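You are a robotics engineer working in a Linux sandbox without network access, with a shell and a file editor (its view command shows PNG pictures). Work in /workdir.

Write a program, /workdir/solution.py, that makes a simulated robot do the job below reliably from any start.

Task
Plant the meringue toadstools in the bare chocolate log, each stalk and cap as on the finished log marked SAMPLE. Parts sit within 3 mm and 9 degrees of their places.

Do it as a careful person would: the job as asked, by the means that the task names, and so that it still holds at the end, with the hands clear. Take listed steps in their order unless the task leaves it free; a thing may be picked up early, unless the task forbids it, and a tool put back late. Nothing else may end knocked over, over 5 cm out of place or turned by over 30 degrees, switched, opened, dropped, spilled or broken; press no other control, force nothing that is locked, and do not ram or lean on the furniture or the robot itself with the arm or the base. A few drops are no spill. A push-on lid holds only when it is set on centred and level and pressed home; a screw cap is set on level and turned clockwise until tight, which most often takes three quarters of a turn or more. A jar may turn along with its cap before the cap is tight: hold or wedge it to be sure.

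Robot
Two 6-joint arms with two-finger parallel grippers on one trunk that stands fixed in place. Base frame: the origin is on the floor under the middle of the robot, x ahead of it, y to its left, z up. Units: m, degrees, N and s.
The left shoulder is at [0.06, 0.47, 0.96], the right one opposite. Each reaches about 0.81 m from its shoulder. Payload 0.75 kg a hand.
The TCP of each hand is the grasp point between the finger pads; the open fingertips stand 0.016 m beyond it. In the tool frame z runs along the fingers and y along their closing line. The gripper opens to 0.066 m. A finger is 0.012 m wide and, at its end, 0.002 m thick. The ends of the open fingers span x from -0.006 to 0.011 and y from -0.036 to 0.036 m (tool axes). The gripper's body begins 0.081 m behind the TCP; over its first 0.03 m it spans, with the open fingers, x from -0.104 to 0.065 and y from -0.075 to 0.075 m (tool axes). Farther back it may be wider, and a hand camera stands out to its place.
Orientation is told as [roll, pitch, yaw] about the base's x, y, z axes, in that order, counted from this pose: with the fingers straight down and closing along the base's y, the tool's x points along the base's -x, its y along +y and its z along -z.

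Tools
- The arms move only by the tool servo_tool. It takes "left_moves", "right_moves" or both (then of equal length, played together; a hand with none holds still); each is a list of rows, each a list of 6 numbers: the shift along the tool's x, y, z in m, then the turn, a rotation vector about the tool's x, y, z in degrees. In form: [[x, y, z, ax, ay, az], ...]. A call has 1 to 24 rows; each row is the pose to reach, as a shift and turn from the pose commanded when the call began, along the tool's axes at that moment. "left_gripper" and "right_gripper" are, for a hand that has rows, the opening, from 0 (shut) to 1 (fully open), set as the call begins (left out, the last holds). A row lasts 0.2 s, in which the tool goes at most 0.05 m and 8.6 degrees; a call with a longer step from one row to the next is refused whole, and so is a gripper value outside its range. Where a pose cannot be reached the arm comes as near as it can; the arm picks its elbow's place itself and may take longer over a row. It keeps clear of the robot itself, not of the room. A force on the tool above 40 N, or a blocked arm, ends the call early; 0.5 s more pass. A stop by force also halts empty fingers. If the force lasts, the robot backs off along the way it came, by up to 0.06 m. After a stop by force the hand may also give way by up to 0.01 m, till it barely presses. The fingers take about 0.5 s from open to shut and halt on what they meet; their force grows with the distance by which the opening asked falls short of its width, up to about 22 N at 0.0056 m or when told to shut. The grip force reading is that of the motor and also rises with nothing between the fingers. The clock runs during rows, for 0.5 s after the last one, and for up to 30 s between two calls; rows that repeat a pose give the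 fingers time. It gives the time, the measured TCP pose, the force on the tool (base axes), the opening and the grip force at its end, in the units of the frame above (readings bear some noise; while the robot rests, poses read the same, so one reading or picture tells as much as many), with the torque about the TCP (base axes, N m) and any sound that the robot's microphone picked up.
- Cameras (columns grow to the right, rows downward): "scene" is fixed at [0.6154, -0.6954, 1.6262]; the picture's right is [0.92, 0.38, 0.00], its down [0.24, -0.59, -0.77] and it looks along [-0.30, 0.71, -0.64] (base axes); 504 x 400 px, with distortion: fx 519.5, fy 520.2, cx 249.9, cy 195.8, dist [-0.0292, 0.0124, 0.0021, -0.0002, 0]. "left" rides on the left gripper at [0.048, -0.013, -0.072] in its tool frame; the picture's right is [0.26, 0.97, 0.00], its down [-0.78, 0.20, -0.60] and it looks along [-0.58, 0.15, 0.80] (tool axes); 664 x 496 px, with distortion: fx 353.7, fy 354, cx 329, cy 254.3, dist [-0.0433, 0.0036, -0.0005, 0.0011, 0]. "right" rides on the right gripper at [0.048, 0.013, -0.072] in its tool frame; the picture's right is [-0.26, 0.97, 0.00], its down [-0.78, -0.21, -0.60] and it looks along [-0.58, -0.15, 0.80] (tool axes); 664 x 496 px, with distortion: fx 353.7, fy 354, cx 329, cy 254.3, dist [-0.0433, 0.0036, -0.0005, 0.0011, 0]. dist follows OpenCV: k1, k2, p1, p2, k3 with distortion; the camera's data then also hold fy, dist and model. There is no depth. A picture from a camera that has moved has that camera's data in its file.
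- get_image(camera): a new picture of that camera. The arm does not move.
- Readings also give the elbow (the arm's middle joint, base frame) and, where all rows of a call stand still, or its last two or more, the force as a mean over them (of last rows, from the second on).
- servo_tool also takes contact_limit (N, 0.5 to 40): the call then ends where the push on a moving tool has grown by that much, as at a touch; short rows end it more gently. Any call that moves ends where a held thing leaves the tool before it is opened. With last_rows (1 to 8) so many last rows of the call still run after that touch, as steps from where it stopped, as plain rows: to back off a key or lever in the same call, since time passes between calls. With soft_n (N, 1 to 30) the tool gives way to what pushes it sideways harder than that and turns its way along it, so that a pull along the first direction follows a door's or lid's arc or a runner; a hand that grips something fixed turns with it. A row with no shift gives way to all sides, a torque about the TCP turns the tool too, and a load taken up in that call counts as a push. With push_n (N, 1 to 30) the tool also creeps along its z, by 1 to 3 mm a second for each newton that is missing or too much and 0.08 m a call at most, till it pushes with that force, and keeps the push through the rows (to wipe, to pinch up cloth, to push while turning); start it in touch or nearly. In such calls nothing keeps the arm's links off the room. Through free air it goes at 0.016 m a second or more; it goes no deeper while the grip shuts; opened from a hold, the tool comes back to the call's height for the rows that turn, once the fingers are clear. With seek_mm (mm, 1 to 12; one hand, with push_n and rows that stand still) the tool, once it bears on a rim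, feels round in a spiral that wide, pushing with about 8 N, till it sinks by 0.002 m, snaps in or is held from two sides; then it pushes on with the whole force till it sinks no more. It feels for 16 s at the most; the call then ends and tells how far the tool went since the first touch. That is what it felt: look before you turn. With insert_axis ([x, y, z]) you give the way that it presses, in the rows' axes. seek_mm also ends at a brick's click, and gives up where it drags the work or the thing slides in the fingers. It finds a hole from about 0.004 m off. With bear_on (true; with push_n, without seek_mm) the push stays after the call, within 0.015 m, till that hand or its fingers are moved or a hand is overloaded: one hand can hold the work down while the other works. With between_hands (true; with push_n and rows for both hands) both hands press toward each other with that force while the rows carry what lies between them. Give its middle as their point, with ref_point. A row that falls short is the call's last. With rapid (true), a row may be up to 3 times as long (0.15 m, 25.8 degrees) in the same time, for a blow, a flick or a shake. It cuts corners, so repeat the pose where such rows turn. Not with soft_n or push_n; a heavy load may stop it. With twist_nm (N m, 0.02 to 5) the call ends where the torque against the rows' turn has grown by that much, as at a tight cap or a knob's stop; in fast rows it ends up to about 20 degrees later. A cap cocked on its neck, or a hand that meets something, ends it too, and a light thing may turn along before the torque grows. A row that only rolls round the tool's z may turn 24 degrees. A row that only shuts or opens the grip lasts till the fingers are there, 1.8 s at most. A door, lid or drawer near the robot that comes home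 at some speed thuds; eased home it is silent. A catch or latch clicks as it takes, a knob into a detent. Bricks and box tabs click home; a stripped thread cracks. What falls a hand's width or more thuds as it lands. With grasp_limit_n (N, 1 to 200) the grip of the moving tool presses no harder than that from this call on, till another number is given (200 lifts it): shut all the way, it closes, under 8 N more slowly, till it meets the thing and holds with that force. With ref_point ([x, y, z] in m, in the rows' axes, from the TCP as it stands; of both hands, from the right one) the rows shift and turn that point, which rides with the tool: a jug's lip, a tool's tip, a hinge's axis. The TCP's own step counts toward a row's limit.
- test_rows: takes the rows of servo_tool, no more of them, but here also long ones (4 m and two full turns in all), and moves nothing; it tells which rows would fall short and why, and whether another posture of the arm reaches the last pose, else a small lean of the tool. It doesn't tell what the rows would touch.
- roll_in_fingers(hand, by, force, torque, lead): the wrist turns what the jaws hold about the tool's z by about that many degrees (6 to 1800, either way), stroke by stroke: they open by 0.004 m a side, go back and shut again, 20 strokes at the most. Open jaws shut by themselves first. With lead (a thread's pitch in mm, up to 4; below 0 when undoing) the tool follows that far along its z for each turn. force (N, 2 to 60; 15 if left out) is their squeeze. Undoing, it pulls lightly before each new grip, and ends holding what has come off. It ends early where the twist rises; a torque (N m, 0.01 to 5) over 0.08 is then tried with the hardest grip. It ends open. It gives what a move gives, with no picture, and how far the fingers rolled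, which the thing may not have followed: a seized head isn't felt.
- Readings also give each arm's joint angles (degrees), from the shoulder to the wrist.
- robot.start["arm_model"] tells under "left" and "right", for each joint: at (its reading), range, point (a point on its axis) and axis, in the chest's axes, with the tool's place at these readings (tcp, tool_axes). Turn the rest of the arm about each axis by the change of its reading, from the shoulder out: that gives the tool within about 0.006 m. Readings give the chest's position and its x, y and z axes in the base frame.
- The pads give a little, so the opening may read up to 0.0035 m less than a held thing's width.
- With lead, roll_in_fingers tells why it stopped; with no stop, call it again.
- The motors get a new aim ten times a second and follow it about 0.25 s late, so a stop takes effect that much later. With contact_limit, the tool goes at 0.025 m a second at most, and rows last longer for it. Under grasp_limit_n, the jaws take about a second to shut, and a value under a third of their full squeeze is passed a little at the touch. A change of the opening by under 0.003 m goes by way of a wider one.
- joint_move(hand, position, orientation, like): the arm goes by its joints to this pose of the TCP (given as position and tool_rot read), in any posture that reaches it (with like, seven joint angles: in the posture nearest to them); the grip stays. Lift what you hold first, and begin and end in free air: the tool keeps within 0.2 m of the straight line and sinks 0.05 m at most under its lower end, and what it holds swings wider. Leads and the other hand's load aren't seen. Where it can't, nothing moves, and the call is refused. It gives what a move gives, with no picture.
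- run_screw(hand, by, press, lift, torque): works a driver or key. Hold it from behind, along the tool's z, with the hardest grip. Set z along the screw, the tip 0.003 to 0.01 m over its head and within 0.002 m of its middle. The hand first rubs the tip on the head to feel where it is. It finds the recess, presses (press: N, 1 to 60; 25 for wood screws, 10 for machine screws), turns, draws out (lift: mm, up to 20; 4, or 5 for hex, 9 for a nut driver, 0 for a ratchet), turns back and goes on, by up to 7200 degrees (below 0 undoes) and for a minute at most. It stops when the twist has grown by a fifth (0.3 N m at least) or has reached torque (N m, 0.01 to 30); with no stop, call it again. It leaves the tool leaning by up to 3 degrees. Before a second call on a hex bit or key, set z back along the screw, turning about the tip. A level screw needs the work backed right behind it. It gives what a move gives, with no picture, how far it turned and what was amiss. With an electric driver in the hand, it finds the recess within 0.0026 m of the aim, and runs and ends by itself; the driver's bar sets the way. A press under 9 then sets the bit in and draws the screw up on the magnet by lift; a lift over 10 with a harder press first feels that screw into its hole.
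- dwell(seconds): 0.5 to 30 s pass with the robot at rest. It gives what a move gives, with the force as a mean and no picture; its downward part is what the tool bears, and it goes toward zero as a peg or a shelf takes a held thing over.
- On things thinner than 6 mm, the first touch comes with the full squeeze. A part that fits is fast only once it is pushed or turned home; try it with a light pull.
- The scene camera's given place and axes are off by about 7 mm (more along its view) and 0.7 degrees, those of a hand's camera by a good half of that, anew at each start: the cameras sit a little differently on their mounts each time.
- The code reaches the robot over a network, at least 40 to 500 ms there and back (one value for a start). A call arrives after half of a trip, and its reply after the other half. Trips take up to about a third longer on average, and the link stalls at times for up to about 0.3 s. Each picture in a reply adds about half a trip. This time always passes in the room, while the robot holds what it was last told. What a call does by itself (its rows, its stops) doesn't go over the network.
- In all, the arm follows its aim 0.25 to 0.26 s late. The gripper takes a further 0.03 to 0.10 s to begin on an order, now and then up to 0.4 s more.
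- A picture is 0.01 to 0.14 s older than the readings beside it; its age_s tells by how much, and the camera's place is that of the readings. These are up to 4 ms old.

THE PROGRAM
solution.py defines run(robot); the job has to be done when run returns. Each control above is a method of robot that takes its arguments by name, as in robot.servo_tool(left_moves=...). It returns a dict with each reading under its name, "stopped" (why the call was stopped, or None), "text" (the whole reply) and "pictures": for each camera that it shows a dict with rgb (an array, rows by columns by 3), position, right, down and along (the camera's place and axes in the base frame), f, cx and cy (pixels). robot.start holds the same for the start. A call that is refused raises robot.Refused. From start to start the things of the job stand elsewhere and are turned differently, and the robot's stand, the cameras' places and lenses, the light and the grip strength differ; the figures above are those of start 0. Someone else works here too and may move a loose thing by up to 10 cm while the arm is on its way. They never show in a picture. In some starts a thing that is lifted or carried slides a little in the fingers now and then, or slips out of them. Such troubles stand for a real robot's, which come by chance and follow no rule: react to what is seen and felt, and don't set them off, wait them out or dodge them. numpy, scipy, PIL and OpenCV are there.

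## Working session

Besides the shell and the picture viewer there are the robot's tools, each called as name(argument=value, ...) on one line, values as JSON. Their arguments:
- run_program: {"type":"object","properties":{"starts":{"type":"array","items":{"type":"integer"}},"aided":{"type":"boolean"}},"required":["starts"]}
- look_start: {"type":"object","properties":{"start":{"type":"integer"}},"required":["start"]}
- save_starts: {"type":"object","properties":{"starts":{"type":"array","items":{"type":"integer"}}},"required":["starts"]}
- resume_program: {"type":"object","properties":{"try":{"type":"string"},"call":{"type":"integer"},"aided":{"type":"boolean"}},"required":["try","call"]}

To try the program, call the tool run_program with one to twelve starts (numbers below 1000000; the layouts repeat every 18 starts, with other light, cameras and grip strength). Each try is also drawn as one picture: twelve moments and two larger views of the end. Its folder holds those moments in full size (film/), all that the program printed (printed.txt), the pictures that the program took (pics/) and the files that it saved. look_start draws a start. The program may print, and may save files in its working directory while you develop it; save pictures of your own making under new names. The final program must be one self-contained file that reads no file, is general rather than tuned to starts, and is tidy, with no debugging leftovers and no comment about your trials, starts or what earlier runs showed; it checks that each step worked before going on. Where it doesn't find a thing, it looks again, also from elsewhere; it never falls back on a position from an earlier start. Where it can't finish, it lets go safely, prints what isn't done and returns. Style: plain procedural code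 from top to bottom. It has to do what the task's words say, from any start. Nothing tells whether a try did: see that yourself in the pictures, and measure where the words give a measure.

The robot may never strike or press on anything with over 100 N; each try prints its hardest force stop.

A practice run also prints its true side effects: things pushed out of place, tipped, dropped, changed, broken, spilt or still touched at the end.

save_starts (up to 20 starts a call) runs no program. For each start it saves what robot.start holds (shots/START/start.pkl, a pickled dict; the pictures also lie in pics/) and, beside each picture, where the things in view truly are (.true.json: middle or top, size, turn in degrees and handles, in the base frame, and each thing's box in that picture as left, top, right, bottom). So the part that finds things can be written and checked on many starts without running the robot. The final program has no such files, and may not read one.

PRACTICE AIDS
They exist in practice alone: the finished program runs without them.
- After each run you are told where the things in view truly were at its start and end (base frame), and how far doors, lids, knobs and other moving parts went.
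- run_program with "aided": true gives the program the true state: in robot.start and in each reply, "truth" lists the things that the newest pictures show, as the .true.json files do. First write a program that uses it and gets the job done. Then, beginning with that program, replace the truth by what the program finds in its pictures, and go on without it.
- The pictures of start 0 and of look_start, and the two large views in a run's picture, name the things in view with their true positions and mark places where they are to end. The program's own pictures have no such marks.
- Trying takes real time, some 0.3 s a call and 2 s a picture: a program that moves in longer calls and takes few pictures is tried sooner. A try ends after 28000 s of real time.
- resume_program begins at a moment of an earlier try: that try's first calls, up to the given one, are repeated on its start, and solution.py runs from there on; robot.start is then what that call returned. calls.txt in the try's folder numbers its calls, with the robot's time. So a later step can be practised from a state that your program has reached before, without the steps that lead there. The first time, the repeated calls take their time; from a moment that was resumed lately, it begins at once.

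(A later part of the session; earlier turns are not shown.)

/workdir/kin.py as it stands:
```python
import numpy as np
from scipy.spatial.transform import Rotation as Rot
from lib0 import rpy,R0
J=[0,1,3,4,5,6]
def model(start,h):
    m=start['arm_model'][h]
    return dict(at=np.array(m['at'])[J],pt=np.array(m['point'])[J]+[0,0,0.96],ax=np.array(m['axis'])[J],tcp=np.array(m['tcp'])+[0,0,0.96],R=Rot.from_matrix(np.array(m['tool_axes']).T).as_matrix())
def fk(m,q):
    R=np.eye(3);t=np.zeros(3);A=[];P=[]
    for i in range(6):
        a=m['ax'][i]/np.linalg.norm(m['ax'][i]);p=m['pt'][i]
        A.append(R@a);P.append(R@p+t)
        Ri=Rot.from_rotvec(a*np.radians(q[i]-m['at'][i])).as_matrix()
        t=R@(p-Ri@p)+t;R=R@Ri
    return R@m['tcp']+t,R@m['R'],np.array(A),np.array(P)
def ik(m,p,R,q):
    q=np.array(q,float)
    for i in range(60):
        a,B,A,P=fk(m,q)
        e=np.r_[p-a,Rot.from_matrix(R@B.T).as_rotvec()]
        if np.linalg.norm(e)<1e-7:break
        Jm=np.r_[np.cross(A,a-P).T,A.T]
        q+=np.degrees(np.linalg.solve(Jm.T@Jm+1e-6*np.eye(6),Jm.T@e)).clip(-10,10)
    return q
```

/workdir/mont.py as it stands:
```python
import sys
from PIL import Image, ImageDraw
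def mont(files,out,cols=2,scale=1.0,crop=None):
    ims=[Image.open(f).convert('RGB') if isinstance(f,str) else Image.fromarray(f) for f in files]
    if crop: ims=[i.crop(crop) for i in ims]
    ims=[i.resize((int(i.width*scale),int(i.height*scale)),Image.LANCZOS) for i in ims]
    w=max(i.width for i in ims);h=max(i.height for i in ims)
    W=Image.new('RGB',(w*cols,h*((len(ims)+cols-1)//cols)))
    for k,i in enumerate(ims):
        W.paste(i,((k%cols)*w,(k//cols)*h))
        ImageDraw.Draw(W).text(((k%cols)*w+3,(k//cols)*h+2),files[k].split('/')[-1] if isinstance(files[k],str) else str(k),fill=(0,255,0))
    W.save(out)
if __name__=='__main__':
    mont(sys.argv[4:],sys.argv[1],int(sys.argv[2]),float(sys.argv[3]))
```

```bash
cd /workdir; cat > vis0.py <<'EOF'
import numpy as np, cv2, pickle
from scipy.spatial.transform import Rotation as Rot
from scipy.optimize import least_squares
from scipy.ndimage import map_coordinates
def campose(pic):
    R=np.c_[pic['right'],pic['down'],pic['along']]; return Rot.from_matrix(R).as_matrix(),np.array(pic['position'],float)
def proj(pic,cam,X):
    c=(X-cam[1])@cam[0]; z=np.maximum(c[...,2],1e-3); x=c[...,0]/z;y=c[...,1]/z
    k1,k2,p1,p2,k3=pic['dist']; r=np.minimum(x*x+y*y,3.0); g=1+r*(k1+r*(k2+r*k3))
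    return np.stack([pic['f']*(x*g+2*p1*x*y+p2*(r+2*x*x))+pic['cx'],pic['fy']*(y*g+p1*(r+2*y*y)+2*p2*x*y)+pic['cy']],-1)
def rays(pic,uv):
    K=np.array([[pic['f'],0,pic['cx']],[0,pic['fy'],pic['cy']],[0,0,1]])
    n=cv2.undistortPointsIter(np.asarray(uv,float).reshape(-1,1,2),K,np.array(pic['dist'],float),None,None,(3,20,1e-8)).reshape(-1,2)
    return np.c_[n,np.ones(len(n))]
def bump(cam,d,c=None):
    Q=Rot.from_rotvec(d[3:6]).as_matrix(); c=cam[1] if c is None else c
    return Q@cam[0],Q@(cam[1]-c)+c+d[:3]
def samp(img,uv,border=0):
    uv=np.asarray(uv,np.float32); sh=uv.shape[:-1]
    if uv.ndim==2: uv=uv[None]
    o=cv2.remap(img,uv[...,0],uv[...,1],cv2.INTER_LINEAR,borderMode=cv2.BORDER_CONSTANT,borderValue=border)
    return o.reshape(sh+img.shape[2:])
def looks(run):
    L=pickle.load(open(run+'/log.pkl','rb')); out=[];last=None
    for i,(n,kw,r) in enumerate(L):
        if 'left_position' in r:last=r
        if n=='look': out.append((kw['camera'],r['pictures'][kw['camera']],last,i))
    return L,out
EOF
cat > an2.py <<'EOF'
from vis0 import *
from mont import mont
L,P=looks('runs/004_start0')
# finger masks from the per-pixel maximum
for h in('left','right'):
    A=np.array([p['rgb'].mean(2) for c,p,r,i in P if c==h][:22]); m=np.percentile(A,92,axis=0)
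    M=cv2.dilate((m<75).astype('uint8'),np.ones((7,7))); cv2.imwrite(f'v/mask_{h}.png',M*255)
ims=[]
u,v=np.meshgrid(np.arange(-0.06,0.28,0.0005),np.arange(0.41,0.57,0.0005))
for k in (0,2,5,22,48,53):
    c,p,r,i=P[k]
    X=np.stack([v,u,np.full_like(u,0.903)],-1)
    o=samp(p['rgb'],proj(p,campose(p),X)).copy()
    cv2.rectangle(o,(60,50),(620,270),(0,255,255),1); ims.append(o)
mont(ims,'v/a.png',2,1)
mont(['v/mask_left.png','v/mask_right.png'],'v/b.png',2,0.4)
EOF
python3 an2.py
```

```text
(no output)
```

View /workdir/v/a.png

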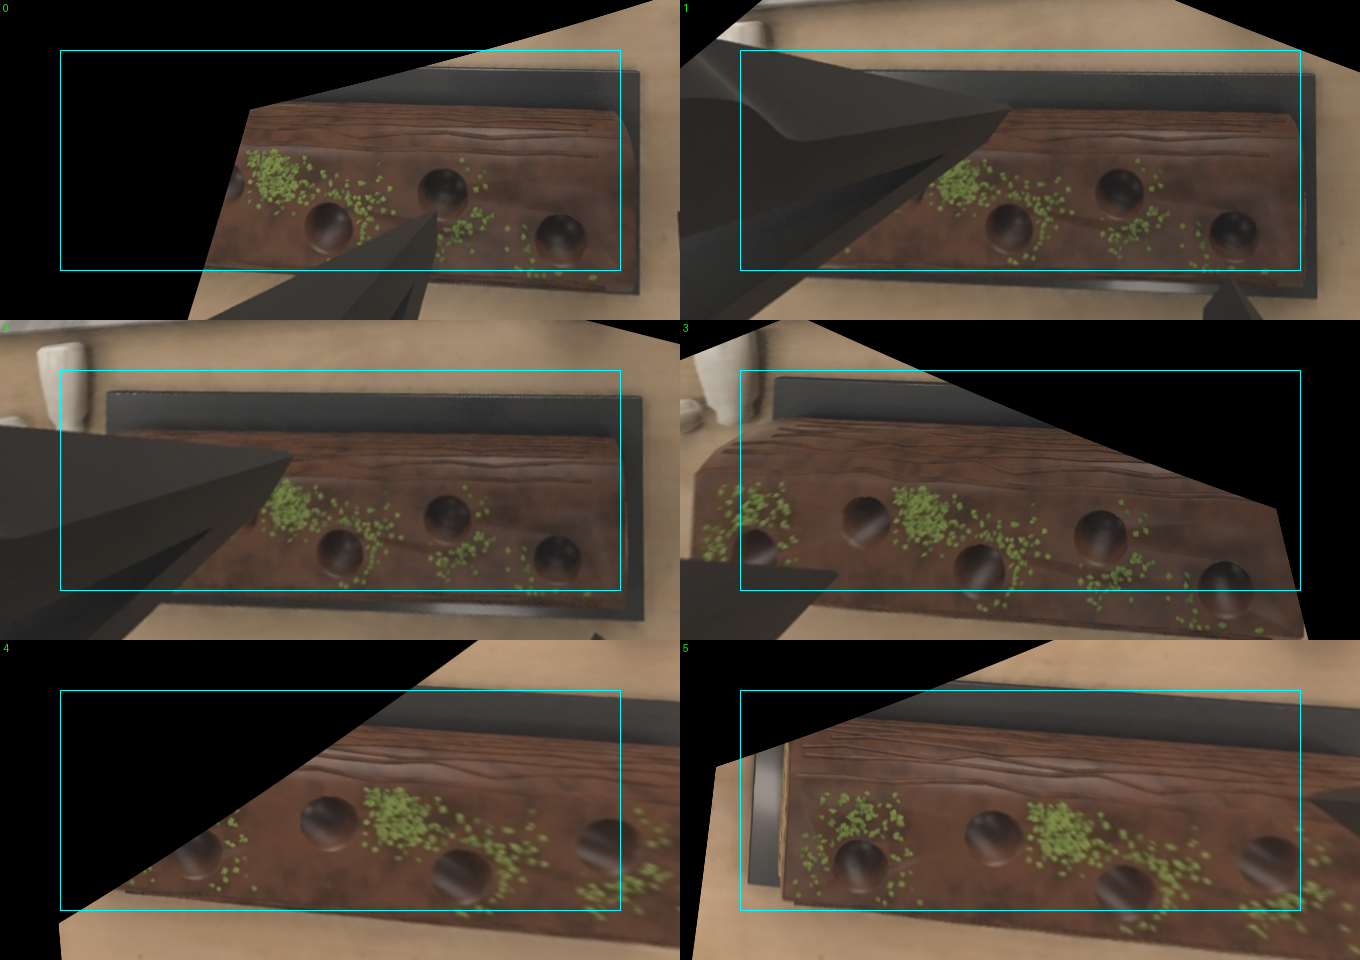

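```bash
cd /workdir; cat > sfm.py <<'EOF'
from vis0 import *
import scipy.sparse as sp, sys
from scipy.sparse.csgraph import connected_components
def feats(pic,mask,n=2500):
    rgb=pic['rgb'].astype(np.float32)
    g=np.clip(255*(rgb[...,1]/255)**0.6,0,255).astype('uint8')
    kp,d=cv2.SIFT_create(n,contrastThreshold=0.012).detectAndCompute(g,255-mask)
    d=np.sqrt(d/d.sum(1,keepdims=True)); uv=np.array([k.pt for k in kp])-0.25
    return uv,rays(pic,uv),d.astype('float32')
def match(a,b):
    S=a[2]@b[2].T; j=S.argmax(1); s1=S[np.arange(len(j)),j]; back=S.argmax(0)
    S[np.arange(len(j)),j]=0; s2=S.max(1)
    ok=(np.sqrt(2-2*np.minimum(s1,1))<0.8*np.sqrt(2-2*np.minimum(s2,1)))&(back[j]==np.arange(len(j)))
    i=np.where(ok)[0];j=j[ok]
    if len(i)<25: return i[:0],j[:0]
    E,inl=cv2.findEssentialMat(a[1][i,:2],b[1][j,:2],np.eye(3),cv2.RANSAC,0.999,1.0/354)
    if inl is None or inl.sum()<20: return i[:0],j[:0]
    return i[inl[:,0]>0],j[inl[:,0]>0]
def skew(v):
    z=np.zeros(len(v)); return np.stack([np.c_[z,-v[:,2],v[:,1]],np.c_[v[:,2],z,-v[:,0]],np.c_[-v[:,1],v[:,0],z]],1)
def ba(cams,cams0,X,ci,pi,xy,its,scales,extra=None):
    n=len(cams)
    for it in range(its):
        sc=scales[min(it,len(scales)-1)]
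        R=np.array([c[0] for c in cams])[ci];t=np.array([c[1] for c in cams])[ci]
        D=X[pi]-t;c=np.einsum('nji,nj->ni',R,D);z=np.maximum(c[:,2],0.02)
        r=(c[:,:2]/z[:,None]-xy)*354; e=np.linalg.norm(r,axis=1); w=1/np.sqrt(1+(e/sc)**2)*(c[:,2]>0.02)
        Jp=np.zeros((len(r),2,3));Jp[:,0,0]=Jp[:,1,1]=1/z;Jp[:,:,2]=-c[:,:2]/z[:,None]**2
        JX=354*w[:,None,None]*Jp@R.transpose(0,2,1); Jc=np.concatenate([-JX,JX@skew(D)],2); r=r*w[:,None]
        U=np.zeros((n,6,6));np.add.at(U,ci,Jc.transpose(0,2,1)@Jc)
        V=np.zeros((len(X),3,3));np.add.at(V,pi,JX.transpose(0,2,1)@JX); V+=np.eye(3)*(1e-5*np.trace(V,axis1=1,axis2=2)+1)[:,None,None]
        gc=np.zeros((n,6));np.add.at(gc,ci,np.einsum('nij,ni->nj',Jc,r));gx=np.zeros((len(X),3));np.add.at(gx,pi,np.einsum('nij,ni->nj',JX,r))
        for k in range(n):
            W=np.r_[[1/0.03]*3,[1/0.15]*3]**2; U[k]+=np.diag(W); gc[k]+=W*np.r_[cams[k][1]-cams0[k][1],Rot.from_matrix(cams[k][0]@cams0[k][0].T).as_rotvec()]
            if extra:
                H,g=extra(k,cams[k]);U[k]+=H;gc[k]+=g
        Wb=Jc.transpose(0,2,1)@JX
        Wm=sp.coo_matrix((Wb.ravel(),((ci[:,None,None]*6+np.arange(6)[None,:,None]+0*Wb.astype(int)).ravel(),(pi[:,None,None]*3+np.arange(3)[None,None,:]+0*Wb.astype(int)).ravel())),shape=(n*6,len(X)*3)).tocsr()
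        Vi=sp.bsr_matrix((np.linalg.inv(V),np.arange(len(X)),np.arange(len(X)+1))).tocsr()
        Sm=sp.block_diag(list(U)).toarray()-(Wm@Vi@Wm.T).toarray()
        dc=-np.linalg.solve(Sm,gc.ravel()-Wm@(Vi@gx.ravel())); dx=-Vi@(gx.ravel()+Wm.T@dc)
        cams=[bump(cams[k],dc[6*k:6*k+6]) for k in range(n)]; X=X+dx.reshape(-1,3)
    print('median err',np.median(e),'inl',(e<1).mean())
    return cams,X,e
def sfm(P):
    masks={h:cv2.imread(f'v/mask_{h}.png',0) for h in('left','right')}
    F=[feats(p,masks[c]) for c,p,r,i in P]; off=np.cumsum([0]+[len(f[0]) for f in F]); cams0=[campose(p) for c,p,r,i in P]
    A=[];B=[]
    for a in range(len(P)):
        d=[np.linalg.norm(cams0[a][1]-c[1])+0.15*np.linalg.norm(cams0[a][0][:,2]-c[0][:,2]) for c in cams0]
        o=np.argsort(d)[1:]; 
        near=[b for b in o if d[b]<0.02][:3]+[b for b in o if d[b]>=0.02][::1][:12]
        for b in near:
            i,j=match(F[a],F[b]);A+=list(i+off[a]);B+=list(j+off[b])
    nc,lab=connected_components(sp.coo_matrix((np.ones(len(A)),(A,B)),shape=(off[-1],)*2),directed=False)
    ci=np.repeat(np.arange(len(P)),np.diff(off));ray=np.concatenate([f[1] for f in F])
    cnt=np.bincount(lab); uniq=np.bincount(np.unique(np.c_[lab,ci],axis=0)[:,0]); ok=((cnt>=3)&(uniq>=0.85*cnt))[lab]
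    ci=ci[ok];ray=ray[ok];_,pi=np.unique(lab[ok],return_inverse=True)
    R=np.array([c[0] for c in cams0])[ci];t=np.array([c[1] for c in cams0])[ci];d=np.einsum('nij,nj->ni',R,ray);d/=np.linalg.norm(d,axis=1)[:,None]
    s=np.where(d[:,2]<-0.15,(0.92-t[:,2])/np.minimum(d[:,2],-0.15),1.5); X=np.zeros((pi.max()+1,3));np.add.at(X,pi,t+s[:,None]*d);X/=np.bincount(pi)[:,None]
    print(len(X),len(ci),np.bincount(ci).min())
    cams,X,e=ba(cams0,cams0,X,ci,pi,ray[:,:2],25,[30]*4+[10]*4+[3]*5+[1]*5+[0.6])
    return cams,cams0,X,ci,pi,ray[:,:2],e
if __name__=='__main__':
    L,P=looks(sys.argv[1]); pickle.dump(sfm(P),open(sys.argv[1]+'/sfm.pkl','wb'))
EOF
time python3 sfm.py runs/004_start0
cat > an3.py <<'EOF'
from sfm import *
from mont import mont
L,P=looks('runs/004_start0'); cams,cams0,X,ci,pi,xy,e=pickle.load(open('runs/004_start0/sfm.pkl','rb'))
print([int((e[ci==k]<1).sum()) for k in range(len(P))])
ims=[]
u,v=np.meshgrid(np.arange(-0.06,0.28,0.0005),np.arange(0.41,0.57,0.0005))
for k in (0,2,5,22,48,53):
    c,p,r,i=P[k]
    o=samp(p['rgb'],proj(p,cams[k],np.stack([v,u,np.full_like(u,0.903)],-1))).copy()
    cv2.rectangle(o,(60,50),(620,270),(0,255,255),1); ims.append(o)
mont(ims,'v/a.png',2,0.7)
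EOF
python3 an3.py
```

```text
7074 82279 323
median err 0.23549084533540585 inl 0.8901056162568821
[311, 345, 317, 344, 394, 355, 566, 509, 271, 689, 655, 604, 329, 648, 582, 527, 559, 528, 623, 686, 353, 545, 984, 984, 986, 990, 968, 971, 980, 944, 991, 989, 941, 979, 937, 918, 927, 921, 965, 972, 991, 1051, 1039, 1040, 1059, 1057, 963, 495, 622, 402, 792, 845, 476, 798, 519, 411, 721, 550, 916, 735, 930, 513, 569, 591, 424, 473, 438, 586, 758, 958, 926, 970, 962, 962, 917, 959, 1001, 1014, 1001, 1016, 969, 974, 984, 990, 1029, 974, 945, 975, 969, 927, 973, 928, 1026, 1037]
real	1m47.591s
user	2m22.953s
sys	0m5.372s
```

View /workdir/v/a.png

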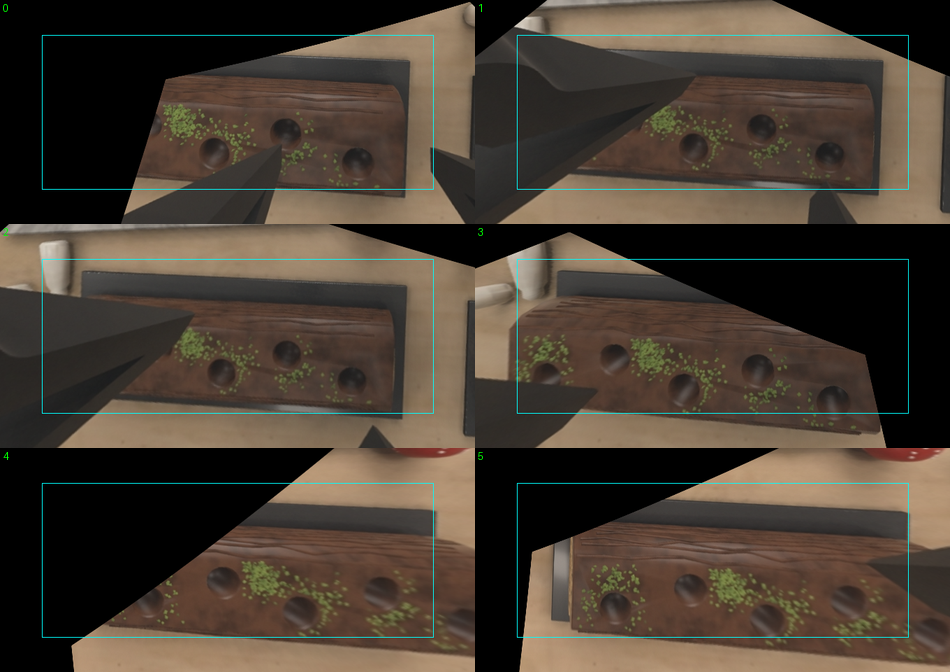

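```bash
cd /workdir; cat > an4.py <<'EOF'
from sfm import *
from mont import mont
L,P=looks('runs/004_start0'); cams,cams0,X,ci,pi,xy,e=pickle.load(open('runs/004_start0/sfm.pkl','rb'))
k=e<2; cams,X,e=ba(cams,cams0,X,ci[k],pi[k],xy[k],10,[0.6]); ci,pi,xy=ci[k],pi[k],xy[k]
masks={h:cv2.imread(f'v/mask_{h}.png',0) for h in('left','right')}
C=np.array([0.49,0.11,0.9])
def sim(x,cam):
    Q=Rot.from_rotvec(x[3:6]).as_matrix(); return Q@cam[0],np.exp(x[6])*Q@(cam[1]-C)+C+x[:3]
# initial similarity from camera centres and green points' plane
g=np.zeros(len(X));n=np.zeros(len(X))
for k,(c,p,r,i) in enumerate(P):
    s=(ci==k)&(e<1); col=samp(p['rgb'],proj(p,cams[k],X[pi[s]])).astype(float); np.add.at(g,pi[s],col[:,1]>col[:,0]); np.add.at(n,pi[s],1)
G=X[(n>=6)&(g>0.7*n)&(np.linalg.norm((X-C)/[0.08,0.14,0.1],axis=1)<1)]
def f0(x):
    Q=Rot.from_rotvec(x[3:6]).as_matrix(); Y=np.exp(x[6])*(G-C)@Q.T+C+x[:3]
    return np.r_[(Y[:,2]-0.936)*1000,np.concatenate([(sim(x,a)[1]-b[1])*100 for a,b in zip(cams,cams0)])]
x=least_squares(f0,np.zeros(7),loss='soft_l1').x; print(len(G),x)
x=np.r_[x,0.003]
ts=np.linspace(-0.95,0.95,30)
E=np.concatenate([np.c_[np.full(30,s*0.055),ts*0.14,0*ts] for s in(1,-1)]+[np.c_[ts*0.055,np.full(30,s*0.14),0*ts] for s in(1,-1)])+C
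N=np.repeat([[1,0,0],[-1,0,0],[0,1,0],[0,-1,0]],30,0); Tn=np.cross(N,[0,0,1])
for rng in (30,20,10,5,3,3):
    obs=[]
    for k,(c,p,r,i) in enumerate(P):
        if k%48>=22 and k%4: continue
        cam=sim(x,cams[k]); far=((cam[1]-E)*N).sum(1)<0; Xe=E+np.outer(far,[0,0,x[7]])
        uv=proj(p,cam,Xe); t=proj(p,cam,Xe+Tn*1e-3)-uv; nn=np.c_[t[:,1],-t[:,0]];nn/=np.linalg.norm(nn,axis=1)[:,None]+1e-9
        nn*=np.sign(((proj(p,cam,Xe+N*1e-3)-uv)*nn).sum(1))[:,None]
        # occlusion by the log
        d=cam[1]-Xe; s=np.linspace(0,0.04,20)[None,:,None]/d[:,None,2:]; Y=Xe[:,None]+s*d[:,None]-C
        occ=((abs(Y[...,0])<0.043)&(abs(Y[...,1])<0.13)).any(1)
        o=np.arange(-rng-3,rng+3.1,0.5); pts=uv[:,None]+o[None,:,None]*nn[:,None]
        I=samp(p['rgb'][...,0].astype('float32'),pts); bad=samp(masks[c],pts,255).max(1)>0
        gr=I[:,2:]-I[:,:-2]; j=gr[:,2:-2].argmax(1)+2; a=np.arange(len(j)); g0,g1,g2=gr[a,j-1],gr[a,j],gr[a,j+1]
        off=o[j+1]+0.5*0.5*(g0-g2)/(g0-2*g1+g2-1e-6); ok=~occ&~bad&(g1>10)&(((Xe-cam[1])@cam[0])[:,2]>0.03)
        obs.append((k,ok,far[ok],(uv+off[:,None]*nn)[ok],nn[ok]))
    def f(x): return np.concatenate([((proj(P[k][1],sim(x,cams[k]),E[ok]+np.outer(far,[0,0,x[7]]))-uv)*nn).sum(1) for k,ok,far,uv,nn in obs])
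    s=least_squares(f,x,loss='cauchy',f_scale=rng/5,x_scale=0.01);x=s.x; print(rng,len(s.fun),np.median(abs(s.fun)),x.round(4))
cams=[sim(x,c) for c in cams]; Q=Rot.from_rotvec(x[3:6]).as_matrix(); X=np.exp(x[6])*(X-C)@Q.T+C+x[:3]; G=np.exp(x[6])*(G-C)@Q.T+C+x[:3]
print('crumb z',np.percentile(G[:,2],[10,30,50,70,90]), np.linalg.lstsq(np.c_[G[:,:2]-C[:2],np.ones(len(G))],G[:,2])[0])
pickle.dump((cams,cams0,X,ci,pi,xy,e),open('runs/004_start0/sfm2.pkl','wb'))
u,v=np.meshgrid(np.arange(-0.03,0.25,0.0002),np.arange(0.44,0.54,0.0002))
A=[]
for k,(c,p,r,i) in enumerate(P):
    if k%48>=22: continue
    uv=proj(p,cams[k],np.stack([v,u,np.full_like(u,0.9355)],-1)); o=samp(p['rgb'],uv).astype('float32'); o[samp(masks[c],uv,255)>0]=np.nan; 
    if c=='left':A.append(o)
M=np.nan_to_num(np.nanmedian(A,0)); cv2.imwrite('v/ortho.png',np.clip(M*1.8,0,255).astype('uint8')[...,::-1])
EOF
time python3 an4.py 2>&1 | grep -v Warn
```

```text
median err 0.22021272949255669 inl 0.933946030005991
470 [-0.00053348 -0.00937007 -0.0068823  -0.04953013 -0.00171635 -0.03410719
  0.13804205]
30 676 0.28679736226389163 [-0.0009 -0.0033 -0.0073 -0.0513 -0.0203  0.0315  0.1502  0.0033]
20 741 0.1606527585028359 [-0.0007 -0.0032 -0.0079 -0.0501 -0.0103  0.0326  0.153   0.0029]
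10 823 0.143174203803078 [-0.0006 -0.0032 -0.0079 -0.0503 -0.011   0.0325  0.153   0.0028]
5 852 0.13291413730198506 [-0.0006 -0.0032 -0.0079 -0.0504 -0.0107  0.0324  0.153   0.0028]
3 867 0.1397742614667289 [-0.0006 -0.0032 -0.0079 -0.0504 -0.011   0.0324  0.153   0.0028]
3 868 0.12809041188129866 [-0.0006 -0.0032 -0.0079 -0.0504 -0.0116  0.0323  0.1529  0.0028]
crumb z [0.9354022  0.93551938 0.93562484 0.93570635 0.93587318] [ 4.50382561e-03 -7.65035575e-04  9.35623535e-01]
real	0m36.534s
user	0m32.607s
sys	0m3.652s
```

View /workdir/v/ortho.png

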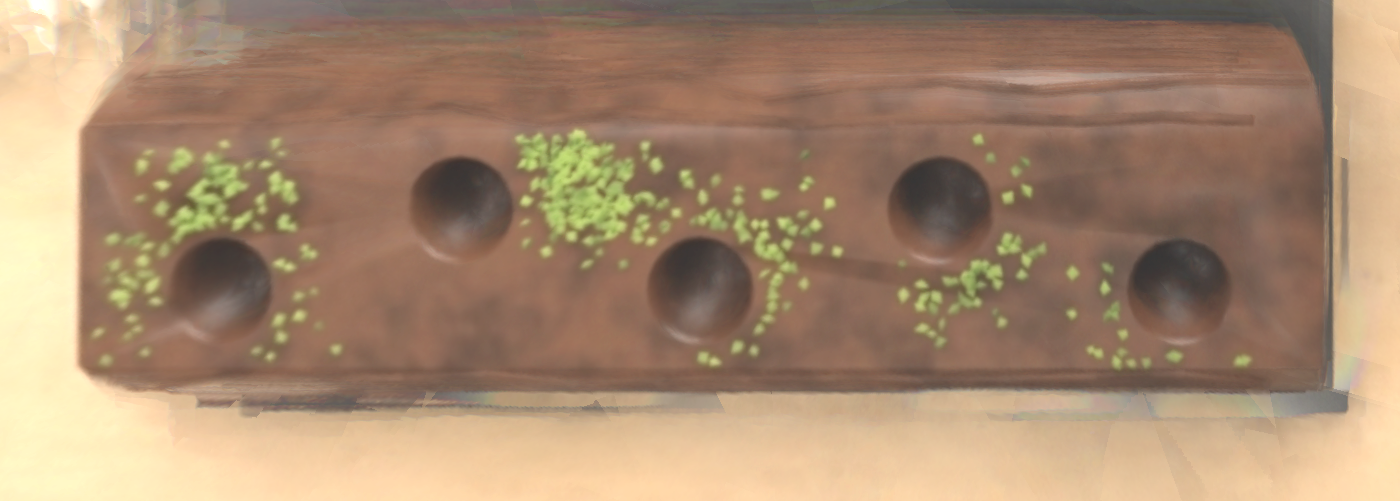

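```bash
cd /workdir; cat > an5.py <<'EOF'
from vis0 import *
from kin import *
np.set_printoptions(precision=2,suppress=True,linewidth=200)
L,P=looks('runs/004_start0'); cams,cams0,X,ci,pi,xy,e=pickle.load(open('runs/004_start0/sfm2.pkl','rb'))
for h in('left','right'):
    m=model(L[0][2],h); D=[]
    for k,(c,p,r,i) in enumerate(P):
        if c!=h: continue
        q=np.array(r[h+'_joint angles'])[J]; tcp,R,A,Pt=fk(m,q)
        c0=cams0[k];c1=cams[k]; w=Rot.from_matrix(c1[0]@c0[0].T).as_rotvec()
        Jm=np.r_[np.cross(A,c0[1]-Pt).T,A.T]
        dq=np.linalg.solve(Jm,np.r_[c1[1]-c0[1],w])
        D.append((q,np.r_[c1[1]-c0[1],w],Jm,R,Pt,A,tcp))
        if len(D)<=22 or len(D)%3==0: print(h[0],q.round(0),'dp',(c1[1]-c0[1])*1000,'w(tool)',np.degrees(R.T@w),'dq',np.degrees(dq))
    pickle.dump(D,open(f'v/D_{h}.pkl','wb'))
EOF
python3 an5.py
```

```text
l [35. 25. 68. -4. 83. 36.] dp [-6.99 -0.47  3.92] w(tool) [ 3.26  0.98 -0.84] dq [-0.39 -1.9   2.54  3.26 -1.79  0.1 ]
l [ 34.  25.  60.  21.  69. -45.] dp [-5.87  9.18  0.46] w(tool) [ 0.76 -2.98 -1.33] dq [-1.33 -3.35  5.62  3.73 -3.22 -1.89]
l [ 37.  33.  49.  -0. 100.   0.] dp [-7.63  4.44  2.77] w(tool) [ 3.35 -1.13  0.18] dq [-0.69 -3.26  4.99  3.37 -2.89 -0.26]
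l [ 45.  35.  38.   5.  91. -35.] dp [-5.68  9.11 -0.42] w(tool) [ 1.69 -2.65 -0.22] dq [-1.04 -5.19  9.14  3.19 -5.05 -1.04]
l [ 38.  19.  75.  16.  68. -54.] dp [-5.25  9.11 -0.49] w(tool) [ 0.37 -3.04 -1.5 ] dq [-1.39 -2.69  4.23  3.53 -2.59 -1.5 ]
l [38. 24. 54.  0. 99.  8.] dp [-8.61  3.51  2.56] w(tool) [ 3.36 -0.78  0.14] dq [-0.55 -3.    4.35  3.29 -2.58 -0.15]
l [ 55.  24.  60. -21.  63.  37.] dp [-9.42  2.35 -1.85] w(tool) [ 2.17  0.76 -1.53] dq [ 0.04 -2.3   4.05  2.1  -2.32  1.19]
l [ 54.  28.  60. -13.  59.  31.] dp [-8.74  3.15 -0.69] w(tool) [ 2.19  0.33 -1.76] dq [-0.09 -2.5   4.41  2.17 -2.74  0.96]
l [ 35.  33.  48.  17.  78. -56.] dp [-4.32 10.32 -0.12] w(tool) [ 0.36 -3.2  -0.87] dq [-1.49 -3.94  6.92  3.65 -3.91 -2.08]
l [ 28.  14.  81.  15.  58. -16.] dp [-7.89  5.21  1.93] w(tool) [ 1.88 -2.11 -2.01] dq [-1.   -2.61  3.79  3.56 -2.38 -1.01]
l [ 45.  12.  84. -10.  60.  26.] dp [-9.58  1.76  0.26] w(tool) [ 2.47  0.13 -1.92] dq [-0.15 -2.06  2.99  2.61 -1.9   0.62]
l [36. 25. 52.  4. 81. -0.] dp [-8.97  4.94  2.06] w(tool) [ 2.86 -1.32 -0.75] dq [-0.69 -3.58  5.64  3.17 -3.31 -0.53]
l [44. 36. 47.  3. 71. -5.] dp [-7.78  6.42  0.94] w(tool) [ 2.41 -1.42 -1.29] dq [-0.64 -4.06  7.13  3.02 -4.23 -0.43]
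l [34. 23. 62.  3. 82. -5.] dp [-8.89  4.6   2.02] w(tool) [ 2.92 -1.53 -0.8 ] dq [-0.76 -3.06  4.51  3.25 -2.66 -0.46]
l [37. 23. 60. -8. 76.  4.] dp [-9.47  3.69  0.18] w(tool) [ 2.89 -0.82 -1.09] dq [-0.54 -3.03  4.7   3.04 -2.78  0.1 ]
l [39. 18. 75. -8. 69. 37.] dp [-8.28 -0.11  2.62] w(tool) [ 2.79  0.78 -1.52] dq [-0.22 -1.93  2.64  2.92 -1.82  0.36]
l [47. 29. 54. -5. 85.  7.] dp [-8.58  4.25  0.98] w(tool) [ 3.08 -0.68 -0.66] dq [-0.44 -3.12  5.01  3.06 -2.99  0.13]
l [ 37.  29.  54.   3.  87. -32.] dp [-7.08  8.13  0.43] w(tool) [ 2.   -2.68 -0.56] dq [-1.12 -3.62  5.76  3.32 -3.31 -0.85]
l [ 31.   5.  87.   7.  64. -10.] dp [-9.53  3.75  1.13] w(tool) [ 2.27 -1.76 -1.74] dq [-0.77 -2.58  3.34  3.24 -2.01 -0.49]
l [42. 10. 98. -0. 27.  8.] dp [-7.19  4.72 -0.62] w(tool) [ 0.77 -1.06 -2.93] dq [-0.35 -1.91  3.17  1.87 -2.42  1.02]
l [44. 29. 53. -6. 64.  5.] dp [-8.58  5.07 -0.4 ] w(tool) [ 2.35 -0.85 -1.55] dq [-0.47 -3.45  5.98  2.68 -3.62  0.22]
l [38. 25. 71.  0. 75. -3.] dp [-8.16  4.3   2.03] w(tool) [ 2.95 -1.36 -1.24] dq [-0.74 -2.63  3.83  3.24 -2.39 -0.32]
l [39. 14. 87. -0. 49.  0.] dp [-8.45  4.29  0.32] w(tool) [ 1.85 -1.19 -2.4 ] dq [-0.56 -2.31  3.48  2.83 -2.37  0.05]
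l [38. 14. 85.  0. 49. -1.] dp [-8.75  4.7   0.16] w(tool) [ 1.86 -1.23 -2.38] dq [-0.6  -2.43  3.7   2.9  -2.47 -0.03]
l [38. 14. 86.  0. 49. -0.] dp [-8.53  4.57  0.04] w(tool) [ 1.87 -1.18 -2.4 ] dq [-0.59 -2.34  3.59  2.89 -2.42 -0.01]
l [38. 14. 88.  0. 48. -0.] dp [-8.57  4.37  0.27] w(tool) [ 1.84 -1.22 -2.44] dq [-0.58 -2.32  3.49  2.88 -2.37  0.01]
l [38. 13. 89.  1. 48. -1.] dp [-8.47  4.34  0.25] w(tool) [ 1.8  -1.23 -2.45] dq [-0.59 -2.29  3.42  2.88 -2.32 -0.01]
l [39. 12. 88. -0. 48.  0.] dp [-8.44  4.43 -0.07] w(tool) [ 1.82 -1.18 -2.42] dq [-0.58 -2.3   3.5   2.85 -2.39  0.02]
l [39. 12. 87. -0. 50.  0.] dp [-8.81  4.36 -0.01] w(tool) [ 1.88 -1.17 -2.35] dq [-0.54 -2.37  3.58  2.83 -2.39  0.05]
l [39. 12. 86. -0. 50.  0.] dp [-8.75  4.52 -0.07] w(tool) [ 1.87 -1.18 -2.35] dq [-0.56 -2.39  3.62  2.84 -2.43  0.03]
r [ 60.  31.  67. -30.  48.  25.] dp [ 6.94 -4.96 -2.02] w(tool) [ 1.62  0.24 -5.01] dq [-0.15  0.7  -0.64 -1.76  0.78 -3.93]
r [ 49.  27.  66.  13.  44. -14.] dp [ 6.29 -2.07 -5.21] w(tool) [ 0.96  1.24 -4.95] dq [ 0.07  1.15 -1.34 -1.87  1.15 -3.53]
r [ 46.  39.  44.  21.  68. -51.] dp [ 6.56  1.83 -3.51] w(tool) [ 0.2   1.84 -4.33] dq [ 0.33  2.06 -3.21 -2.01  1.95 -2.94]
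r [ 54.  38.  43. -10.  64.  16.] dp [ 5.85 -4.75 -4.07] w(tool) [ 1.8   0.48 -4.63] dq [-0.03  1.01 -1.23 -1.74  1.17 -3.93]
r [55. 38. 43. -7. 67. 22.] dp [ 5.09 -5.25 -5.59] w(tool) [ 1.95  0.29 -4.5 ] dq [-0.01  0.74 -0.59 -1.84  0.85 -3.78]
r [ 44.  45.  40.  25.  62. -30.] dp [ 6.75 -0.54 -5.41] w(tool) [ 0.85  1.62 -4.48] dq [ 0.17  2.12 -3.4  -2.15  2.05 -2.86]
r [51. 34. 54.  6. 58.  8.] dp [ 5.36 -4.1  -6.7 ] w(tool) [ 1.68  0.82 -4.66] dq [ 0.02  0.93 -0.84 -1.84  0.95 -3.68]
r [ 58.  35.  47. -23.  59.  37.] dp [ 4.92 -5.49 -4.71] w(tool) [ 1.74 -0.13 -4.8 ] dq [-0.05  0.54 -0.29 -1.74  0.7  -3.87]
r [56. 34. 64. -5. 42. -7.] dp [ 7.36 -2.47 -3.55] w(tool) [ 1.07  1.1  -5.04] dq [-0.03  1.15 -1.43 -1.74  1.22 -3.79]
r [49. 32. 60. -0. 47.  5.] dp [ 6.05 -4.01 -5.02] w(tool) [ 1.35  0.82 -4.94] dq [-0.03  0.98 -1.09 -1.72  1.04 -3.79]
r [53. 28. 55. -5. 58. -2.] dp [ 6.33 -2.66 -3.74] w(tool) [ 1.41  0.98 -4.77] dq [ 0.08  1.09 -1.25 -1.76  1.1  -3.77]
r [53. 29. 60. -5. 52. 25.] dp [ 4.82 -4.96 -6.29] w(tool) [ 1.69  0.32 -4.86] dq [-0.02  0.68 -0.44 -1.79  0.77 -3.76]
r [ 56.  38.  48. -22.  60.  46.] dp [ 4.21 -6.54 -5.17] w(tool) [ 1.79 -0.44 -4.72] dq [-0.08  0.39 -0.   -1.83  0.59 -3.75]
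r [52. 44. 40.  3. 64. -3.] dp [ 6.62 -3.17 -4.93] w(tool) [ 1.57  1.06 -4.54] dq [ 0.03  1.59 -2.28 -1.84  1.67 -3.67]
r [ 52.  40.  52.   1.  59. -17.] dp [ 7.08 -2.44 -3.69] w(tool) [ 1.24  1.33 -4.69] dq [ 0.05  1.35 -1.8  -1.87  1.37 -3.68]
r [ 48.  39.  43.  10.  64. -18.] dp [ 6.61 -1.62 -4.41] w(tool) [ 1.21  1.39 -4.54] dq [ 0.15  1.72 -2.56 -1.92  1.77 -3.43]
r [ 54.  35.  54. -19.  49.  43.] dp [ 4.29 -5.68 -6.14] w(tool) [ 1.62 -0.17 -4.97] dq [-0.05  0.53 -0.21 -1.78  0.66 -3.75]
r [ 46.  42.  43.  17.  57. -41.] dp [ 6.91  0.56 -2.92] w(tool) [ 0.44  1.64 -4.64] dq [ 0.22  2.13 -3.55 -2.1   2.25 -2.99]
r [ 41.  42.  38.  29.  70. -31.] dp [ 6.32  0.06 -5.89] w(tool) [ 0.87  1.72 -4.27] dq [ 0.27  2.19 -3.47 -2.12  2.01 -2.74]
r [ 53.  40.  52.  12.  47. -18.] dp [ 6.6  -1.55 -5.37] w(tool) [ 0.94  1.36 -4.89] dq [ 0.08  1.45 -1.99 -1.97  1.52 -3.41]
r [ 56.  31.  62. -10.  44.  -2.] dp [ 6.83 -2.37 -2.99] w(tool) [ 1.13  0.99 -5.04] dq [ 0.01  1.09 -1.35 -1.63  1.2  -3.89]
r [51. 32. 48.  2. 68. 10.] dp [ 5.45 -4.   -5.76] w(tool) [ 1.83  0.72 -4.47] dq [ 0.05  0.94 -0.91 -1.84  1.01 -3.74]
r [52. 54. 20.  0. 76. -0.] dp [ 5.71 -4.31 -4.9 ] w(tool) [ 1.75  0.98 -4.23] dq [ 0.03  2.25 -3.67 -1.83  2.39 -3.77]
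r [51. 56. 15.  0. 79. -1.] dp [ 4.53 -5.55 -5.4 ] w(tool) [ 1.75  0.99 -4.16] dq [ 0.05 -0.23  1.32 -1.83 -0.12 -3.76]
r [52. 54. 24.  0. 74. -0.] dp [ 6.13 -4.25 -5.01] w(tool) [ 1.77  0.99 -4.28] dq [ 0.01  2.15 -3.42 -1.85  2.26 -3.78]
r [52. 55. 17. -0. 78.  0.] dp [ 5.25 -5.17 -5.39] w(tool) [ 1.76  0.95 -4.17] dq [ 0.01  1.23 -1.59 -1.81  1.33 -3.78]
r [53. 56. 19. -0. 77.  0.] dp [ 5.51 -4.87 -5.25] w(tool) [ 1.79  0.95 -4.21] dq [ 0.02  1.77 -2.66 -1.84  1.86 -3.77]
r [52. 50. 30. -0. 71.  0.] dp [ 6.23 -3.83 -4.85] w(tool) [ 1.73  0.97 -4.37] dq [ 0.03  1.78 -2.67 -1.83  1.86 -3.76]
r [52. 50. 26. -0. 75.  0.] dp [ 5.98 -3.56 -4.73] w(tool) [ 1.76  0.98 -4.28] dq [ 0.06  2.13 -3.4  -1.85  2.25 -3.74]
r [52. 51. 27. -0. 74.  0.] dp [ 6.24 -4.11 -4.67] w(tool) [ 1.75  0.96 -4.31] dq [ 0.01  1.88 -2.92 -1.83  2.01 -3.79]
```

```bash
cd /workdir; cat > an6.py <<'EOF'
from vis0 import *
np.set_printoptions(precision=2,suppress=True,linewidth=200)
def sk(v): return np.array([[0,-v[2],v[1]],[v[2],0,-v[0]],[-v[1],v[0],0]])
for h in('left','right'):
    D=pickle.load(open(f'v/D_{h}.pkl','rb'))
    for name in ('mount','+off','+flex','+gain','+gauge'):
        Hs=[];y=[]
        for q,d,Jm,R,Pt,A,tcp in D:
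            H=np.zeros((6,6));H[:3,:3]=R;H[3:,3:]=R; pr=[0.006]*3+[0.03]*3
            if name!='mount': H=np.c_[H,Jm]; pr+=[0.04]*6
            if name not in('mount','+off'):
                ms=[(Pt[1]*0.5+Pt[2]*0.5,0.8,1),(Pt[3],0.7,2),(Pt[5],0.8,5)]
                tau=np.array([sum(m*A[j]@np.cross(c-Pt[j],[0,0,-9.8]) for c,m,k in ms if k>=j) for j in range(6)])
                H=np.c_[H,(Jm*tau)[:,1:5]]; pr+=[0.005,0.005,0.03,0.03]
            if name in('+gain',): H=np.c_[H,Jm*np.radians(q-[45,30,60,0,60,0])]; pr+=[0.02]*6
            if name=='+gauge':
                c=tcp+R@[0.048,0,-0.072]-[0.49,0.11,0.93]; G=np.eye(6);G[:3,3:]=-sk(c); H=np.c_[H,G,np.r_[c,0,0,0]]; pr+=[0.002]*3+[0.005]*3+[0.003]
            Hs.append(H);y.append(d)
        W=np.tile([1/0.0003]*3+[1/0.001]*3,len(D)); Hh=np.vstack(Hs);Y=np.concatenate(y)
        x=np.linalg.lstsq(np.r_[Hh*W[:,None],np.diag(1/np.array(pr))],np.r_[Y*W,np.zeros(len(pr))])[0]
        r=(Y-Hh@x).reshape(-1,6)
        print(h,name,'rms mm',r[:,:3].std(0)*1000,'deg',np.degrees(r[:,3:].std(0)),'\n    mount',x[:3]*1000,np.degrees(x[3:6]),'off',np.degrees(x[6:12]),'rest',np.degrees(x[12:]))
EOF
python3 an6.py
```

```text
left mount rms mm [0.79 0.47 0.94] deg [0.54 0.8  0.83] 
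    mount [ 8.24 -2.02 -4.67] [ 2.03 -1.2  -1.82] off [] rest []
left +off rms mm [0.71 0.37 0.65] deg [0.06 0.03 0.03] 
    mount [ 7.83 -3.59 -1.6 ] [-0.03 -0.16  0.72] off [-1.13 -0.95  1.12  3.29 -1.19 -0.03] rest []
left +flex rms mm [0.74 0.37 0.29] deg [0.05 0.05 0.02] 
    mount [ 7.94 -3.48 -1.01] [-0.04 -0.21  0.75] off [-1.12 -1.44  2.74  3.3  -1.26 -0.  ] rest [ 0.07 -0.42  0.29  0.61]
left +gain rms mm [0.42 0.28 0.35] deg [0.04 0.05 0.05] 
    mount [ 7.44 -3.8  -0.43] [-0.03 -0.17  0.53] off [-1.07  0.87  0.31  3.29 -1.06 -0.24] rest [-0.27  0.28  1.36 -0.18  0.67  1.01 -0.58  1.08 -0.45  0.13]
left +gauge rms mm [0.14 0.13 0.23] deg [0.02 0.01 0.01] 
    mount [ 5.8  -3.5  -3.97] [0.06 0.05 0.28] off [-1.18  0.25 -0.34  3.42 -0.92 -0.51] rest [ 0.    0.05 -0.27 -0.04 -0.22  0.17  0.04 -0.12 -0.45  0.02  0.06]
right mount rms mm [0.64 0.69 0.37] deg [0.2  0.47 0.37] 
    mount [ 2.12 -7.18  4.48] [ 1.55  0.92 -4.47] off [] rest []
right +off rms mm [0.48 0.6  0.41] deg [0.02 0.03 0.05] 
    mount [-1.   -4.66  2.15] [ 0.26 -0.07 -0.46] off [ 0.41  0.56 -0.58 -1.74  1.06 -3.  ] rest []
right +flex rms mm [0.48 0.57 0.38] deg [0.03 0.03 0.04] 
    mount [-0.64 -4.72  1.81] [ 0.26  0.08 -0.51] off [ 0.41  1.01  0.33 -1.75  0.85 -2.95] rest [-0.05 -0.23 -0.5   0.18]
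right +gain rms mm [0.42 0.51 0.32] deg [0.04 0.02 0.05] 
    mount [-0.51 -4.77  1.2 ] [ 0.26  0.01 -0.58] off [ 0.46  2.56 -0.02 -1.75  0.63 -2.87] rest [-0.22 -0.19 -0.44  1.02 -0.41  1.07  0.7  -0.23  0.74 -0.23]
right +gauge rms mm [0.42 0.54 0.26] deg [0.02 0.02 0.03] 
    mount [-1.37 -5.23  1.78] [ 0.13  0.04 -0.87] off [ 0.29  1.29 -0.04 -1.41  0.79 -2.43] rest [-0.07 -0.19 -0.46  0.14 -0.04 -0.08 -0.07 -0.46 -0.31  0.12  0.05]
```

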